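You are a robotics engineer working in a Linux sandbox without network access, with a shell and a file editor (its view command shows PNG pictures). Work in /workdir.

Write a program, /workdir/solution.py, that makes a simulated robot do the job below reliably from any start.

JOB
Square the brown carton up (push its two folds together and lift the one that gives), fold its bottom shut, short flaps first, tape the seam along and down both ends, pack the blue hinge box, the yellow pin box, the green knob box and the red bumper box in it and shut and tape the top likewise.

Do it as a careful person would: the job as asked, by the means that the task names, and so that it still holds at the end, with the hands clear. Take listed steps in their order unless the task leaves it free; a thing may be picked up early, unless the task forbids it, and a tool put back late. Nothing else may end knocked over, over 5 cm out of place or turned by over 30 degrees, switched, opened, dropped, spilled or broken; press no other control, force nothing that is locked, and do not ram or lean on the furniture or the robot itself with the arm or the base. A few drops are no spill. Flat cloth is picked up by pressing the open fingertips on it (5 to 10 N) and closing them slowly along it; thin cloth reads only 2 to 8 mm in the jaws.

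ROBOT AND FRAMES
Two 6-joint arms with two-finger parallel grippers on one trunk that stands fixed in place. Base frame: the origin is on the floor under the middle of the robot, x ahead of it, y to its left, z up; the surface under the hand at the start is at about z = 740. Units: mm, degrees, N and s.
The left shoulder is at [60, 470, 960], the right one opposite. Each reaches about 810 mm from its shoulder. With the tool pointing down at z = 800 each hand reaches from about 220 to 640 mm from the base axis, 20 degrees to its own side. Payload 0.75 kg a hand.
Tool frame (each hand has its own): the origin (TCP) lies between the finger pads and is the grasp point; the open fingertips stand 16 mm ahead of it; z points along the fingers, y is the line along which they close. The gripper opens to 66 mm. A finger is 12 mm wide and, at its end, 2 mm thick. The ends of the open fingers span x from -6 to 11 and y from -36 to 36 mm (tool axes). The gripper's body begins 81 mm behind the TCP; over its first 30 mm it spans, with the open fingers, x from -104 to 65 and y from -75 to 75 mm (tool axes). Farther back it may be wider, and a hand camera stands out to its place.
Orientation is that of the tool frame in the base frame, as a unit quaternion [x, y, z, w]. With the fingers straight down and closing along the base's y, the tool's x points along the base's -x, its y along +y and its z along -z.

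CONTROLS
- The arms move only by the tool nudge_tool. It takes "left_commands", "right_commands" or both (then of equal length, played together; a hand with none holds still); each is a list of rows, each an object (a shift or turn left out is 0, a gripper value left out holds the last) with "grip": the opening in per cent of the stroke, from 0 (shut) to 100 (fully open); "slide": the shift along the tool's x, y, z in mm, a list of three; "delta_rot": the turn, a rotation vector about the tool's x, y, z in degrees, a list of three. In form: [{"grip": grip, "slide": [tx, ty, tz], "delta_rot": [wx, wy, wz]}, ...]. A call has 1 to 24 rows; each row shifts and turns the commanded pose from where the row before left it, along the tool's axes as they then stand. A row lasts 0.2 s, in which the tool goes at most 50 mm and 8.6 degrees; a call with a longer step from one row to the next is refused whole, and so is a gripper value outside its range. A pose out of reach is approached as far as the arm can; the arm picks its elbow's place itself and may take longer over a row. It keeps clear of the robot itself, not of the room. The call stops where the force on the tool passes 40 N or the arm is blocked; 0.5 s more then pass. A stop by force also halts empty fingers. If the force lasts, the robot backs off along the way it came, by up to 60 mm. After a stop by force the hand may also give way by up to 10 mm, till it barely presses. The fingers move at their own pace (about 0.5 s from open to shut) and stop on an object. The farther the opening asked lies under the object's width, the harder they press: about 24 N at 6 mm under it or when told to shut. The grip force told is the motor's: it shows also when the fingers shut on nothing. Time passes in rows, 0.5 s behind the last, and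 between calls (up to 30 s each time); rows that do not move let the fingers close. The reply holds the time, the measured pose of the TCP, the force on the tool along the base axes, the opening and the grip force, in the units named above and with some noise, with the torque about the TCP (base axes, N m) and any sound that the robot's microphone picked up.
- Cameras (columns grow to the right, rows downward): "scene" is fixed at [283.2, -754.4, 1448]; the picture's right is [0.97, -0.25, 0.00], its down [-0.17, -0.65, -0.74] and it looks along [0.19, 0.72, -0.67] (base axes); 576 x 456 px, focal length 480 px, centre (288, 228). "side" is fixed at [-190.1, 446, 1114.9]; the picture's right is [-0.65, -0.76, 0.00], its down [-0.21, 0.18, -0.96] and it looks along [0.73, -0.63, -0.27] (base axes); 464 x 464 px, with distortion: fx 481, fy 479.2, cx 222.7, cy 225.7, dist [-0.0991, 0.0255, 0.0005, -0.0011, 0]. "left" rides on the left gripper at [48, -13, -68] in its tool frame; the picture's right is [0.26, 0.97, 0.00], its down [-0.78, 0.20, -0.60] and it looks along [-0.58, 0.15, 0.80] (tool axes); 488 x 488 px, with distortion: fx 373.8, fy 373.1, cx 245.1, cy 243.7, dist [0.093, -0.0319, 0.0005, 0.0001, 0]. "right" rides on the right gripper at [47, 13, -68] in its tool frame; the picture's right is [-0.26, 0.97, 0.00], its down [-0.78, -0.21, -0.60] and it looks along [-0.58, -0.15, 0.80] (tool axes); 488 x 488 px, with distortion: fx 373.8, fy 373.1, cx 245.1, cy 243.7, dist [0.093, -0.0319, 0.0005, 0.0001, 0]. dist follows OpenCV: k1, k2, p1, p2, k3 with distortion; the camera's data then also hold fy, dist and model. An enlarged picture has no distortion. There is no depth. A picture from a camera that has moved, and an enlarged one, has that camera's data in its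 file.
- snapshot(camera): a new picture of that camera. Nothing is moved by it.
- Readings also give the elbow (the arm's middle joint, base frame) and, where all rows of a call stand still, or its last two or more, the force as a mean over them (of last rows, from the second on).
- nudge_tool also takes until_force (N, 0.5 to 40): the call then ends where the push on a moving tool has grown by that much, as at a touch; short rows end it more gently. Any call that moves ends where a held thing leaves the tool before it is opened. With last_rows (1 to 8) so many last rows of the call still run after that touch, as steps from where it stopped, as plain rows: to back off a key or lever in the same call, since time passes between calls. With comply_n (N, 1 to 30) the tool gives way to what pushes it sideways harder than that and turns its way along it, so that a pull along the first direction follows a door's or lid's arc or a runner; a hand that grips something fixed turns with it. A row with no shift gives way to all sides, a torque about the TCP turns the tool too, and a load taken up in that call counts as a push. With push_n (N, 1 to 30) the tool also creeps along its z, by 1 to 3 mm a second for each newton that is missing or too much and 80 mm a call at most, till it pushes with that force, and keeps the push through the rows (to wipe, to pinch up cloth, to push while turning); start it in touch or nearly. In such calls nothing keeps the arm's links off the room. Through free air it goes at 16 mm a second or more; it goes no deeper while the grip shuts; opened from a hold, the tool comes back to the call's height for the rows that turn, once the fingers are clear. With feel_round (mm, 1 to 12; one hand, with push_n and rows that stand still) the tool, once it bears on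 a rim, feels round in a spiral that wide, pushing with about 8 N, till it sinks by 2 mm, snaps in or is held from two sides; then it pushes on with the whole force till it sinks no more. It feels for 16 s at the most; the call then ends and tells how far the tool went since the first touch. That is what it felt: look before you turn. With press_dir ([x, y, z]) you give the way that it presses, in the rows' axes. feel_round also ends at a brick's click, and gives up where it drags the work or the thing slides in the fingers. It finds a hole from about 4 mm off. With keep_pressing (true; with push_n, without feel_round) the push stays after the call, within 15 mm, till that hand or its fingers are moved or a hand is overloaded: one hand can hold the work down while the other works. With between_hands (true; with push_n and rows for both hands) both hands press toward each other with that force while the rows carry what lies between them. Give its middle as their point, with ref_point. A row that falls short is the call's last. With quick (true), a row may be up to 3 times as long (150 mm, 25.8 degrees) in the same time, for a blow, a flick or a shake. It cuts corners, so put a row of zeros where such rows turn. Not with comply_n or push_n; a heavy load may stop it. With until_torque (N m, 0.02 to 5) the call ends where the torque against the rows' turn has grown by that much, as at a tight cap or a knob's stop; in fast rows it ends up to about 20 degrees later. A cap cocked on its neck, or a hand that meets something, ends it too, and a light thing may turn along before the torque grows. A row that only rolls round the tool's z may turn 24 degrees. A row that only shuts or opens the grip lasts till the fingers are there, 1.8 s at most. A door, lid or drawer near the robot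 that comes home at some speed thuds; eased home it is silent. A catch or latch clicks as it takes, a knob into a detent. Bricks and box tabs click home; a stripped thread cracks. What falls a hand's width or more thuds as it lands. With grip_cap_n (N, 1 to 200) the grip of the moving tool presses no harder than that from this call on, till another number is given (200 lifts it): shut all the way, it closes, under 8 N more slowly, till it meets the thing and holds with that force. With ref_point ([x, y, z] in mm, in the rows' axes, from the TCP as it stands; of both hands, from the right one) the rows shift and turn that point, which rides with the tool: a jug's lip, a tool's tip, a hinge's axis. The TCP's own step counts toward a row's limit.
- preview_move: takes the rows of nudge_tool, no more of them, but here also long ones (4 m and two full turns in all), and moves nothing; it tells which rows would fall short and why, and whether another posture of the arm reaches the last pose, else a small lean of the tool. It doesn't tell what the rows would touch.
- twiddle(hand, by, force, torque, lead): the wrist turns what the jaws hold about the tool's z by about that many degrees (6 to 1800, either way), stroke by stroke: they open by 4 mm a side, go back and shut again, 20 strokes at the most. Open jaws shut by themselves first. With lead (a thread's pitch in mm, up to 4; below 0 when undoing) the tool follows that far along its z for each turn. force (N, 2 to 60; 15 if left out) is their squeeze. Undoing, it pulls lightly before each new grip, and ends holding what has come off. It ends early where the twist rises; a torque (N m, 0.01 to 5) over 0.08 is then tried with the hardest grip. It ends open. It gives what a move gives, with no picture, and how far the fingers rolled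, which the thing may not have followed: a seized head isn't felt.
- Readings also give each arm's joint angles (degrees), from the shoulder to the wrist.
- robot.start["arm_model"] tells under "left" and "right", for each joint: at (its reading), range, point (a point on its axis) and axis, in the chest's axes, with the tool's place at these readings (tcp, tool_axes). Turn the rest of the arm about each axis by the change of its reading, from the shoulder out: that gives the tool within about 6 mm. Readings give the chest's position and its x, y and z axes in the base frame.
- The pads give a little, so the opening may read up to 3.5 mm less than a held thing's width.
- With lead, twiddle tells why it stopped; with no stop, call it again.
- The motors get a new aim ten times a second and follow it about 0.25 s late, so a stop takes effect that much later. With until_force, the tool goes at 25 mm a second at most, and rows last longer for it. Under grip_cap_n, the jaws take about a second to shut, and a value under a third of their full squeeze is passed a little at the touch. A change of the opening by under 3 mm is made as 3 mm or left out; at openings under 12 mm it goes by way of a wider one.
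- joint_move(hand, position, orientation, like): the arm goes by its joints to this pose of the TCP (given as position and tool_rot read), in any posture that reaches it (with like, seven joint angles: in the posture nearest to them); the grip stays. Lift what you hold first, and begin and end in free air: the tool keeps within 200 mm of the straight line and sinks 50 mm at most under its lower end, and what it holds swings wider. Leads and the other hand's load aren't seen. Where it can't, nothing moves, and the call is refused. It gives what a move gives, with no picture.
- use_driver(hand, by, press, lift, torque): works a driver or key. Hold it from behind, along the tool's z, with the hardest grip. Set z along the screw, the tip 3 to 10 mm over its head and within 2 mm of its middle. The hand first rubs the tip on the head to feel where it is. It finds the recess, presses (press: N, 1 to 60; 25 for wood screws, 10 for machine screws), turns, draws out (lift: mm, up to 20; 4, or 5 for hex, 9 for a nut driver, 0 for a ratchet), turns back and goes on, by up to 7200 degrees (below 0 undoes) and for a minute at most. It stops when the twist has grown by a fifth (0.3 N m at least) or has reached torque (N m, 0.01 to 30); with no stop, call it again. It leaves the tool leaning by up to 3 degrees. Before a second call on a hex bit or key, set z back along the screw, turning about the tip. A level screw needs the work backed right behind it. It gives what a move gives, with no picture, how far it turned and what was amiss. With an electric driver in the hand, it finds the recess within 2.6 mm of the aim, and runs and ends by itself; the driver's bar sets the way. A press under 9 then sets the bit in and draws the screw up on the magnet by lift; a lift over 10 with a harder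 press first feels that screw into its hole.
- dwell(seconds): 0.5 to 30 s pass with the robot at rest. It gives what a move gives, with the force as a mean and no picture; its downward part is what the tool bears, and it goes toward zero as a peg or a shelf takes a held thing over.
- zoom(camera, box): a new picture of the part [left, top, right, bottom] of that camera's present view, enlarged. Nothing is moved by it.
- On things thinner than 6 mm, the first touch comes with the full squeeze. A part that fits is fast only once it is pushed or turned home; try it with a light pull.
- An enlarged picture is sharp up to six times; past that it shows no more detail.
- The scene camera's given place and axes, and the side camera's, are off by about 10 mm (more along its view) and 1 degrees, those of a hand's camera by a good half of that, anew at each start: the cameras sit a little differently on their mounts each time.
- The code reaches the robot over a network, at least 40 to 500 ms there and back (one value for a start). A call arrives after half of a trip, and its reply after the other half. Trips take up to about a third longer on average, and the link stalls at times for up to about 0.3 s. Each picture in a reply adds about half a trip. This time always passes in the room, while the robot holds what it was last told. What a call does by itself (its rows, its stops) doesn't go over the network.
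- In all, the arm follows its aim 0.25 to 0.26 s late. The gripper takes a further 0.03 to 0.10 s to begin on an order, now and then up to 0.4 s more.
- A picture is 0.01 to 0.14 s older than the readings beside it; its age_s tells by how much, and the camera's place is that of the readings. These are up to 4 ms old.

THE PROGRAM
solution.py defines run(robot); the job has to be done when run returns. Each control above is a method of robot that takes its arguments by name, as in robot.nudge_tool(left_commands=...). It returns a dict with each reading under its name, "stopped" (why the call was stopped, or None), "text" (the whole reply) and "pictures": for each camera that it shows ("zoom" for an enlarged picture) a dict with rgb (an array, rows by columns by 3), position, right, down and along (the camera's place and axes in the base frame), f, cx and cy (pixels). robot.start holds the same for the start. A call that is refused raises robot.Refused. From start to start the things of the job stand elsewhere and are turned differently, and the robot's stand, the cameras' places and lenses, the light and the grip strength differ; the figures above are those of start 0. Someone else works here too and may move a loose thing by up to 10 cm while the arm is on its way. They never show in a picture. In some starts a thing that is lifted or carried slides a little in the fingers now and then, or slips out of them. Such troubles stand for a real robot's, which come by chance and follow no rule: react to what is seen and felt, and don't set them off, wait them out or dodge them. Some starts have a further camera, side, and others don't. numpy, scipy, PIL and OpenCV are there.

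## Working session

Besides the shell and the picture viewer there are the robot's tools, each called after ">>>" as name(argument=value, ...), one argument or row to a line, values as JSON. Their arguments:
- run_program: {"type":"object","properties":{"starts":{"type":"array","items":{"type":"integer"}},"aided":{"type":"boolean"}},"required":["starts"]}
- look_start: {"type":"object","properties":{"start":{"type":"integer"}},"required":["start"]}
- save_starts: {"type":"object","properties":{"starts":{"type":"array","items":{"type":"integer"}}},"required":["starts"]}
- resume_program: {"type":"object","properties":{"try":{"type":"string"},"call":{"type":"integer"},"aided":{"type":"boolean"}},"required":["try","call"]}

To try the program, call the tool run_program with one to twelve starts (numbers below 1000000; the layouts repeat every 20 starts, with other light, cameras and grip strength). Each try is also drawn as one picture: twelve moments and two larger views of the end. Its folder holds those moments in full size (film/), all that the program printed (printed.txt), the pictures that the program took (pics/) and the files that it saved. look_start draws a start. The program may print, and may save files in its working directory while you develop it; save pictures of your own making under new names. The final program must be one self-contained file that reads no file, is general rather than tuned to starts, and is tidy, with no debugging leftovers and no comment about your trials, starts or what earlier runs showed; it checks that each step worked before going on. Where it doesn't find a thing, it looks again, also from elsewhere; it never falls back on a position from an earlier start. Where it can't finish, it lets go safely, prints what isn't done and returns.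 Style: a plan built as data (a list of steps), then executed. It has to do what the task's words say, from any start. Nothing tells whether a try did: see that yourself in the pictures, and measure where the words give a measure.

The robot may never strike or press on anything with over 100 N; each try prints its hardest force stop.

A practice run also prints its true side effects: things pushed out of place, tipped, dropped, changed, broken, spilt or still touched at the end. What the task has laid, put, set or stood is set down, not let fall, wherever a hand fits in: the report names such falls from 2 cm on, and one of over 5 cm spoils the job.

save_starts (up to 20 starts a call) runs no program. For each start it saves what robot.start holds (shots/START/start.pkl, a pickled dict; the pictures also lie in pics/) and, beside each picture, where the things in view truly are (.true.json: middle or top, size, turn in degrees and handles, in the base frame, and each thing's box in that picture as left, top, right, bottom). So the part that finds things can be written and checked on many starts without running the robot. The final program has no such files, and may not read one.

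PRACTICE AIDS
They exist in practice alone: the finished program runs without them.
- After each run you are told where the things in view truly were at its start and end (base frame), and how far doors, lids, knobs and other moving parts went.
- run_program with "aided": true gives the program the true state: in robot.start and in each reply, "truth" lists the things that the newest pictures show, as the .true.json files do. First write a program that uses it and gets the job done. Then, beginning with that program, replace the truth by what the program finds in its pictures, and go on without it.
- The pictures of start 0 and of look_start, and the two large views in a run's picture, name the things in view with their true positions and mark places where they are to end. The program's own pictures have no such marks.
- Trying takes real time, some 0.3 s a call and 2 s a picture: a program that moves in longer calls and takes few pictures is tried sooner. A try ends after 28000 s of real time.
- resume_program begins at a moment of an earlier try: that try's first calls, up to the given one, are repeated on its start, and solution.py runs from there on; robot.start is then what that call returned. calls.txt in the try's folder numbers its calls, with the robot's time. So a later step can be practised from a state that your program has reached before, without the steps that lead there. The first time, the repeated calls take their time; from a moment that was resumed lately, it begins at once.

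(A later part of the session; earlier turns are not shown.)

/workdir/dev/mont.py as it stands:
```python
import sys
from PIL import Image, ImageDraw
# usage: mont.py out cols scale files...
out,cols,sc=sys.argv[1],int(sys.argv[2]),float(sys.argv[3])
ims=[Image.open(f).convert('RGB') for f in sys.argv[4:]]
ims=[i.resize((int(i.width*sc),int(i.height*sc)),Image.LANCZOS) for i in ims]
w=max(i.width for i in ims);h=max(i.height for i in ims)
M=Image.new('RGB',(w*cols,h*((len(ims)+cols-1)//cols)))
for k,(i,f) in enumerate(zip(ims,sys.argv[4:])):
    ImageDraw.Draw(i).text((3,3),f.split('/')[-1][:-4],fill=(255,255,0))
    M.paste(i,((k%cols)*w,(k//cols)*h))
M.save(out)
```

```bash
cd /workdir; sed -n '1,/CHECKPOINT t/p' runs/072_start17/printed.txt | cut -c1-200; python3 dev/mont.py tmp/m.png 2 1.3 runs/072_start17/s2.png runs/072_start17/s3.png
```

```text
#321 short L e[0,-2,3] f[2,-5,-9] w0.0 R e[-2,-1,-1] f[-1,-3,1] w0.0 | [472,-157,792] y-50.0 t90 lt125 rt132
#322  L e[0,0,-2] f[0,-1,-2] w0.0 R e[-2,-3,0] f[-2,0,3] w0.0 | [472,-157,792] y-50.0 t90 lt74 rt78
CHECKPOINT s 323
rest 75.6 entry 56.40649159191635 end 33.143506239321255
#329 in L e[-1,1,0] f[1,-3,-4] w0.0 R e[0,-1,-3] f[-4,-2,6] w60.6 | [474,-160,792] y-50.0 t90 lt73 rt78
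       l [134.  -1. 147.] f[-3.  1. -4.] r [ 3. 11. 54.] f[1. 4. 6.] K [-3.9  0.2 -0. ] 0.3 88.5
#330 down L e[-1,1,0] f[1,-4,-4] w0.0 R e[1,-2,-4] f[-7,-4,8] w54.3 | [474,-160,792] y-50.0 t90 rt94
       l [134.  -1. 147.] f[-4.  1. -4.] r [ 2. 11. 30.] f[2. 8. 8.] K [-3.8  0.5  0.1] 0.2 88.5
#331 wedge L e[-1,1,0] f[2,-4,-4] w0.0 R e[0,-3,-5] f[-9,-5,13] w54.2 | [473,-160,792] y-50.0 t90 lt91 rt95
       l [134.  -1. 147.] f[-4.  1. -4.] r [ 1. 12. 28.] f[ 2. 11. 13.] K [-3.2  1.1  0.1] 0.1 88.5
CHECKPOINT w 332
     fold goal 15 now 19 r 74 F 7.0 bb90 fb90 ft16 lb90 lt92 rb90 rt96 [-2.6  5.9  0.1]
     fold goal 34 now 34 r 75 F 6.2 bb90 fb90 ft33 lb90 lt92 rb90 rt97 [-2.9  6.3  0.1]
     fold goal 49 now 44 r 64 F 5.7 bb90 fb90 ft44 lb90 lt92 rb90 rt97 [-2.9  6.3  0.1]
     fold goal 52 now 49 r 67 F 6.3 bb90 fb90 ft50 lb90 lt93 rb90 rt97 [-2.9  6.3  0.1]
#343 out L e[0,2,-3] f[-1,-2,-1] w65.9 R e[0,-1,-4] f[-5,-3,7] w39.7 | [469,-163,792] y-50.0 t90 ft51 lt88 rt86
       l [ 59. -71.  78.] f[-1.  2. -1.] r [  2.   8. 171.] f[1. 5. 7.] K [-2.8  6.3  0.1] 0.3 88.5
     fold goal 64 now 69 r 65 F 8.0 bb90 fb90 ft73 lb90 lt89 rb90 rt88 [-2.8  6.3  0.1]
     fold goal 84 now 84 r 61 F 7.0 bb90 fb90 ft90 lb90 lt90 rb90 rt90 [-2.8  6.3  0.1]
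#346 flat L e[-4,-3,4] f[4,-7,-11] w66.0 R e[0,-1,-2] f[-3,-1,4] w39.7 | [469,-163,792] y-50.0 t90 
       l [ 58. -61.  39.] f[ -8.   2. -11.] r [  2.   8. 173.] f[1. 3. 4.] K [-3.   6.4  0.1] 0.4 88.5
CHECKPOINT f 347
   felt 6.9    felt 7.5 goal 15 now 14 r 72 F 6.0 bb90 bt14 fb90 ft90 lb90 lt90 rt90 [-3.   6.4 -0. ]
   felt 7.4 goal 29 now 27 r 70 F 5.8 bb90 bt28 fb90 ft90 lb90 lt90 rt90 [-3.   6.4 -0. ]
   felt 7.4 goal 42 now 42 r 69 F 5.7 bb90 bt43 fb90 ft90 lb90 lt90 rt90 [-3.   6.4 -0. ]
   felt 7.2 goal 57 now 57 r 65 F 5.4 bt58 fb90 ft90 lb90 lt90 rb90 rt90 [-3.   6.5  0. ]
   felt 7.4 goal 72 now 71 r 57 F 5.1 bt72 fb90 ft90 lb90 lt90 rb90 rt90 [-3.   6.5  0. ]
   felt 7.5 goal 86 now 85 r 54 F 5.0 bt86 fb90 ft90 lb90 lt90 rb90 rt90 [-3.   6.5  0. ]
#357 near L e[-4,-4,4] f[3,-5,-11] w66.0 R e[1,-1,-1] f[-7,-3,-8] w65.1 | [469,-163,792] y-50.0 t90 
       l [ 57. -61.  39.] f[ -5.   1. -11.] r [-44.   0.  52.] f[ 2.  8. -8.] K [-3.   6.5  0. ] 0.4 88.5
   felt 7.2 #358 free L e[-1,-3,-3] f[1,-2,3] w66.0 R e[1,-1,0] f[-7,-3,-8] w65.2 | [469,-163,792] y-50.0 t90 ft89
       l [ 56. -77.  92.] f[-2.  0.  3.] r [-44.   0.  52.] f[ 2.  7. -8.] K [-3.   6.4 -0. ] 0.3 88.5
#362 held L e[-4,-6,5] f[5,-9,-24] w66.0 R e[-2,-3,-3] f[-4,-1,7] w65.7 | [469,-163,792] y-50.0 t90 
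       l [46.  7. 58.] f[-10.   2. -24.] r [-43.   4. 100.] f[2. 4. 7.] K [-3.   6.4 -0. ] 0.4 88.5
     K [ 403.8 -220.7  792.3] yaw 130.1 Z [  0.   -0.1 100. ] th 88.5
CHECKPOINT a 363
#374 grip R e[0,-1,0] f[9,-1,-9] w21.7 | [469,-163,792] y-50.0 t90 
     hold [-43.5 -14.6  -0.1] phi 45.0 twist -0.4 [ 627.5 -581.1  769.3] 
#376 raised R e[-1,0,-5] f[-5,3,8] w21.7 | [469,-163,792] y-50.0 t90 
     hold [-42.2 -17.    2.9] phi 45.6 twist 0.7 [ 449.6 -506.7  756.2] 
#378 there R e[-3,2,-3] f[0,0,0] w21.7 | [469,-163,792] y-50.0 t90      hold [-43.4 -21.5   0.3] phi 45.7 twist 0.2 inU [-214.5    2.2  -15.4] lean -0.4 side 0.5 
CHECKPOINT g 379
   #381 heard rip
#381 wall R e[0,-4,-1] f[-11,6,10] w26.4 | [469,-163,792] y-50.0 t90      hold [-44.9 -19.8   0.9] phi 47.6 twist -12.6 inU [-136.1    3.    -4.5] lean -12.4 side 0.4 
#382 wall L e[0,-5,6] f[5,-8,-25] w66.0 R e[0,-5,-3] f[-6,7,8] w26.9 | [469,-163,792] y-50.0 t90      hold [-44.8 -20.1   1.6] phi 48.3 twist -14.3 inU [-138.1    6.3   47.8] lean -11.9 side 1.6 
     K [ 403.8 -220.7  792.3] yaw 130.2 Z [  0.   -0.1 100. ] th 88.5
[ 405.4 -222.7  792.3]
#383 edge R e[0,0,-2] f[7,3,0] w21.7 | [468,-163,792] y-50.0 t90 bt80 ft82     hold [-44.5 -20.5  -0.1] phi 49.9 twist -0.5 inU [-110.8   14.5   79.5] lean -12.2 side 4.1 
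   #384 heard snap, rip
#384 land R e[-4,3,-1] f[11,4,-16] w22.6 | [468,-163,792] y-50.0 t90      hold [-43.7 -21.5  -0.4] phi 49.8 twist 4.4 inU [-107.     2.    64.6] lean -12.5 side -0.1 
   #385 heard rip, rip
#385 top R e[-6,2,-4] f[3,3,-10] w22.6 | [468,-163,792] y-50.0 t90      hold [-43.8 -21.9   0.7] phi 49.6 twist 5.0 inU [-31.9   2.2  64.3] lean -15.0 side 0.0 
CHECKPOINT t 387
```

View /workdir/tmp/m.png

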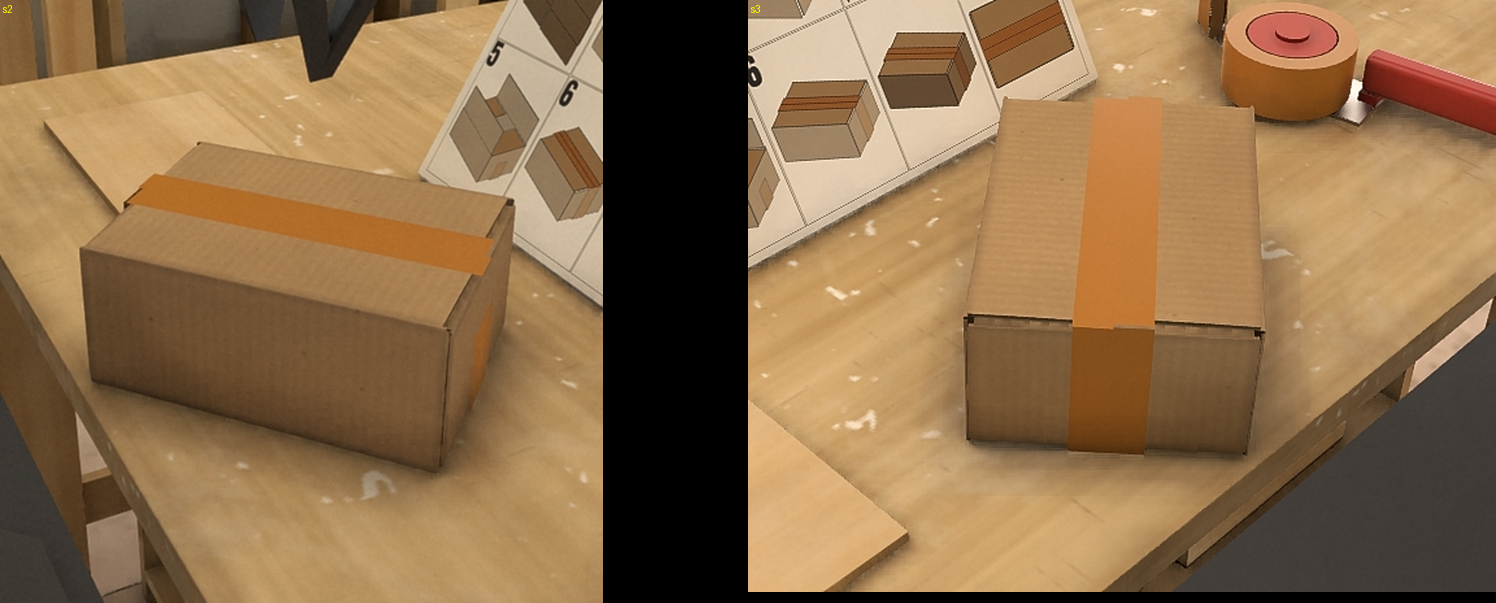

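```bash
cd /workdir
sed -n '/^def run/,$p' runs/019_start17/solution.py; sed -n '/^def drag\|^def shift/,/^def run/p' runs/019_start17/solution.py | head -30; cat src/00_head.py | sed -n '/^class Pose/,$p'; cat src/30_things.py; sed -n '/^def survey/,/^def /p' src/20_calib.py; head -12 runs/019_start17/printed.txt | cut -c1-200
```

```text
def run(robot):
    rig=dev_rig(robot)
    rig.swing(PARKED); shot(rig,'right','r0')
    P=tip((440,-235,753),axes(-Z,y=Y))
    rig.swing({'right':rig.arms['right'].joints(P+Z*100)}); rig.move('right',P+Z*10); rig.move('right',P,P.pushing(-8*Z),step=5); tell(rig)
    d=vec(-60,-10,0)
    rig.move('right',(P+d).pushing(-8*Z+4*unit(d)),step=15); tell(rig)
    rig.move('right',rig.pose('right')+Z*100); tell(rig)
    rig.grip('left',0)
    c=things(rig)['carton']; C=Pose(np.r_[c['centre'][:2],740],rz(c['yaw']+90)); U=C.R[:,1]
    A=lambda th:C(vec(0,-120-170*cos(th),3.5+170*sin(th)))
    L=chisel(C(vec(0,121,1.5)),-U,66,2); R=lambda th:chisel(A(th),U,70)
    rig.swing({'left':rig.arms['left'].joints(L+Z*150),'right':rig.arms['right'].joints(R(2)+Z*150)})
    rig.move_both({'left':[L+Z*15+U*8,L+U*8],'right':[R(2)+Z*15-U*8,R(2)-U*8]},step=15); tell(rig)
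    rig.settle(['right']); tell(rig); print('    tips',lowtip(rig,'left',2),lowtip(rig,'right'))
    checkpoint(rig,'a')
    def go(th,F,left=True):
        d=unit(C(vec(0,120,3.5))-A(th)); f=F*d
        ok=rig.move_both({'left':[L.pushing(-(f@U)*U-2*Z)],'right':[R(th).pushing(f)]},step=5); tell(rig,f'th{th} F{F}'); print('    tips',lowtip(rig,'left',2),lowtip(rig,'right'),A(th))
        return ok
    go(2,5); go(5,5)
    for F in(7.5,10,12.5,15,18,21,24):
        go(5,F)
        if things(rig)['right wall']['now']>4: break
    else: return
    for th,F in((8,F*.8),(14,8),(25,6),(40,5),(55,5),(65,4)): go(th,F)
    shot(rig,'scene','s1',(400,-200,820),300)
    rig.move('right',R(65).pushing(-4*Z+2*U)); 
    rig.move('left',L+U*25+Z*10,L+U*150+Z*200); tell(rig)
    for th in(75,90): rig.move('right',R(th).pushing(-4*Z),step=8); tell(rig,f'th{th}')
    checkpoint(rig,'b')
    rig.move('right',R(90)+Z*30-U*30,step=8); tell(rig,'free'); rig.wait(3); tell(rig,'free')
    shot(rig,'scene','s2',(400,-200,820),300)
class Pose:
    """A rigid frame; `pose @ other` chains frames, `pose(points)` maps points.

    As a goal for a hand it may also carry the force (N) that the hand is to exert there.
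    """
    force = np.zeros(3)

    def __init__(self, p=(0, 0, 0), R=None):
        self.p = np.array(p, float)
        self.R = np.eye(3) if R is None else np.array(R, float)

    def __matmul__(self, other):
        return Pose(self(other.p), self.R @ other.R)

    def __call__(self, points):
        return np.asarray(points, float) @ self.R.T + self.p

    def __add__(self, shift):
        return Pose(self.p + shift, self.R)

    def __sub__(self, shift):
        return Pose(self.p - shift, self.R)

    def inv(self):
        return Pose(-self.R.T @ self.p, self.R.T)

    def pushing(self, force):
        pose = Pose(self.p, self.R)
        pose.force = np.asarray(force, float)
        return pose

    def back(self, distance):
        return self + -distance * self.R[:, 2]

    def turned(self, rotvec, about):
        R = turn(rotvec)
        return Pose(about + R @ (self.p - about), R @ self.R)

    def toward(self, other, share):
        return Pose(self.p + share * (other.p - self.p),
                    self.R @ turn(share * turn_of(self.R.T @ other.R))
                    ).pushing(self.force + share * (other.force - self.force))

    def gap(self, other):
        return norm(other.p - self.p), norm(turn_of(self.R.T @ other.R))

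    @property
    def yaw(self):
        return atan2(self.R[1, 0], self.R[0, 0])


def small_pose(six):
    return Pose(six[:3], turn(six[3:6]))


# ---------------------------------------------------------------- the things of the job

TABLE = 740.0

# The carton's frame lies in the middle of its walls: x toward the left (short) wall,
# y toward the back (long) wall, z toward its top. Lengths run between the creases.
LENGTH, WIDTH, BOARD = 240.0, 170.0, 3.5
LONG_CREASE, SHORT_CREASE, FLAP = 50.6, 47.0, 85.5
def survey(rig):
    views = []
    for hand in HANDS:
        rig.swing(PARKED)
        for posture in SURVEY[hand]:
            rig.swing({hand: vec(*posture)})
            rig.wait()
            views.append(rig.look(hand))
    rig.swing(PARKED)
    return views

#7  L[296,406,1058] e[0,-1,0] F[3,0,0] w66 R[443,-236,769] e[0,-1,0] F[-2,-1,13] w66 | carton [440,-150,742] y-90.0 t0 rw2
#8  L[296,406,1058] e[0,-1,0] F[2,0,0] w66 R[381,-247,769] e[-2,-2,0] F[8,2,4] w66 | carton [387,-160,742] y-92.0 t0 rw2
#9  L[296,406,1058] e[0,-1,0] F[2,0,0] w66 R[380,-246,870] e[-2,2,1] F[-1,0,-5] w66 | carton [386,-160,742] y-92.0 t0 rw2
#12  L[393,-27,758] e[-1,0,2] F[-6,6,4] w0 R[378,-430,778] e[-1,1,2] F[1,1,4] w66 | carton [386,-160,742] y-92.0 t0 rw2
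#16  L[393,-27,758] e[0,-1,1] F[-4,3,3] w0 R[379,-432,776] e[1,-1,0] F[3,-1,-4] w66 | carton [386,-160,742] y-92.0 t0 rw2
    tips [390.2 -31.7 743. ] [ 376.3 -458.2  749.5]
CHECKPOINT a 17
#18 th2 F5 L[393,-34,759] e[-1,0,2] F[-8,16,5] w0 R[380,-423,777] e[1,0,1] F[4,-6,-5] w66 | carton [386,-162,742] y-92.0 t0 rw2
    tips [389.5 -38.6 743.7] [ 376.8 -449.9  750. ] [ 375.9 -449.7  749.4]
#19 th5 F5 L[393,-34,759] e[-1,0,2] F[-8,16,5] w0 R[379,-423,786] e[1,-1,1] F[1,-6,-5] w66 | carton [386,-162,745] y-92.0 t1 rw2
    tips [389.6 -38.8 743.7] [ 376.3 -449.8  759.6] [ 375.9 -449.2  758.3]
#20 th5 F7.5 L[393,-34,759] e[-1,0,2] F[-8,20,6] w0 R[379,-423,786] e[1,-1,1] F[2,-8,-4] w66 | carton [386,-162,745] y-92.0 t1 rw2
```

```bash
cd /workdir; python3 dev/mont.py tmp/m.png 7 0.55 $(for i in $(seq 0 19); do echo shots/$i/pics/000_right.png; done)
```

```text
(no output)
```

View /workdir/tmp/m.png

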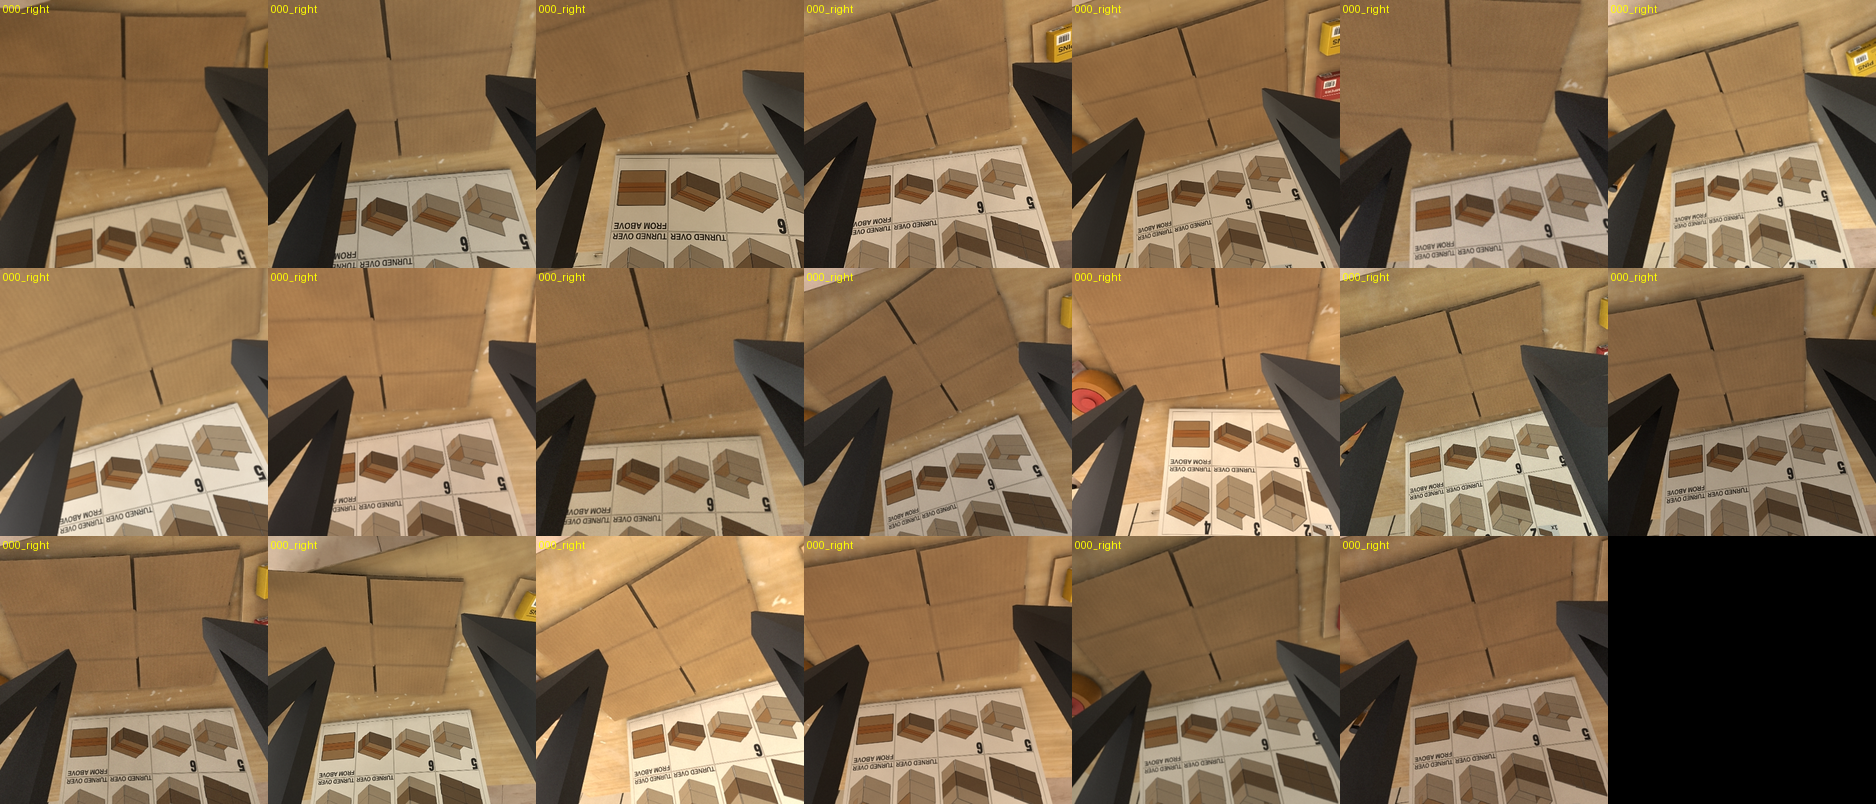

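```bash
cd /workdir; ls; ls src dev; wc -l src/* dev/{devtools,flaps,gun,shut,clamp,shut2,tape,pack,e17,e43,e44,e45}.py
```

```text
cal
dev
pics
runs
shots
solution.py
src
start0
tmp
dev:
ba.py
ba2.py
ba3.py
base0.py
bot.py
clamp.py
design.py
devtools.py
dry.py
e1.py
e10.py
e11.py
e12.py
e13.py
e14.py
e15.py
e16.py
e17.py
e18.py
e19.py
e2.py
e20.py
e21.py
e22.py
e23.py
e24.py
e25.py
e26.py
e27.py
e28.py
e29.py
e3.py
e30.py
e31.py
e32.py
e33.py
e34.py
e35.py
e36.py
e37.py
e38.py
e39.py
e4.py
e40.py
e41.py
e42.py
e43.py
e44.py
e45.py
e5.py
e6.py
e7.py
e8.py
e9.py
fing.py
flaps.py
fric.py
fric2.py
geo.py
gun.py
kin.py
mk.sh
mont.py
off.py
pack.py
shut.py
shut2.py
stiff.py
tape.py
x.sh

src:
00_head.py
10_arm.py
20_calib.py
30_things.py
# NOTES (dev only)
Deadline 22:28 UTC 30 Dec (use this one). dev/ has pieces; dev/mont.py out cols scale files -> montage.
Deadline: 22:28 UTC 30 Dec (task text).
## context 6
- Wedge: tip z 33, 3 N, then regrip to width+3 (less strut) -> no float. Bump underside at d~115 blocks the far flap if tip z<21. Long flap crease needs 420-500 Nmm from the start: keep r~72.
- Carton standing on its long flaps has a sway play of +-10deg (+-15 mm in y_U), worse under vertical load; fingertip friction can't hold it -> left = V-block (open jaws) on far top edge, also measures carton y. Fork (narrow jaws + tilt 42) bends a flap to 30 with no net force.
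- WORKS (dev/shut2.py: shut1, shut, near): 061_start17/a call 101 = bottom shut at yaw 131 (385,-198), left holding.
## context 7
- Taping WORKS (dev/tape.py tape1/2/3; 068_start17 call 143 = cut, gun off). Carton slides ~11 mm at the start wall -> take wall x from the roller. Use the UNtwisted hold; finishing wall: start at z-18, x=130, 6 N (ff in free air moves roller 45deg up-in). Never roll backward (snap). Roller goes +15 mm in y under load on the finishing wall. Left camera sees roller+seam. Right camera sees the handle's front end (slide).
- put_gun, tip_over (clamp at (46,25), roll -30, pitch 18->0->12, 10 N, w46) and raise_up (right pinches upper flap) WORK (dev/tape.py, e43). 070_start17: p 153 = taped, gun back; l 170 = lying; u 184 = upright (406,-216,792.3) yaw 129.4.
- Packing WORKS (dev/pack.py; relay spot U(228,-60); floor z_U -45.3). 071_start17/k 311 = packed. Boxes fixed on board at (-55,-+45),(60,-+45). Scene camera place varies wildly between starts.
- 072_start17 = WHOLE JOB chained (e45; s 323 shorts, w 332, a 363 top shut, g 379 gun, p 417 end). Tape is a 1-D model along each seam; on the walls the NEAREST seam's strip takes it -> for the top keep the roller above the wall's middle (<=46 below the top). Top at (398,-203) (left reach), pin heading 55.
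  134 src/00_head.py
  388 src/10_arm.py
  137 src/20_calib.py
    9 src/30_things.py
  129 dev/devtools.py
   33 dev/flaps.py
   34 dev/gun.py
   35 dev/shut.py
   16 dev/clamp.py
   79 dev/shut2.py
  101 dev/tape.py
   36 dev/pack.py
   38 dev/e17.py
    9 dev/e43.py
    3 dev/e44.py
    8 dev/e45.py
 1189 total
```

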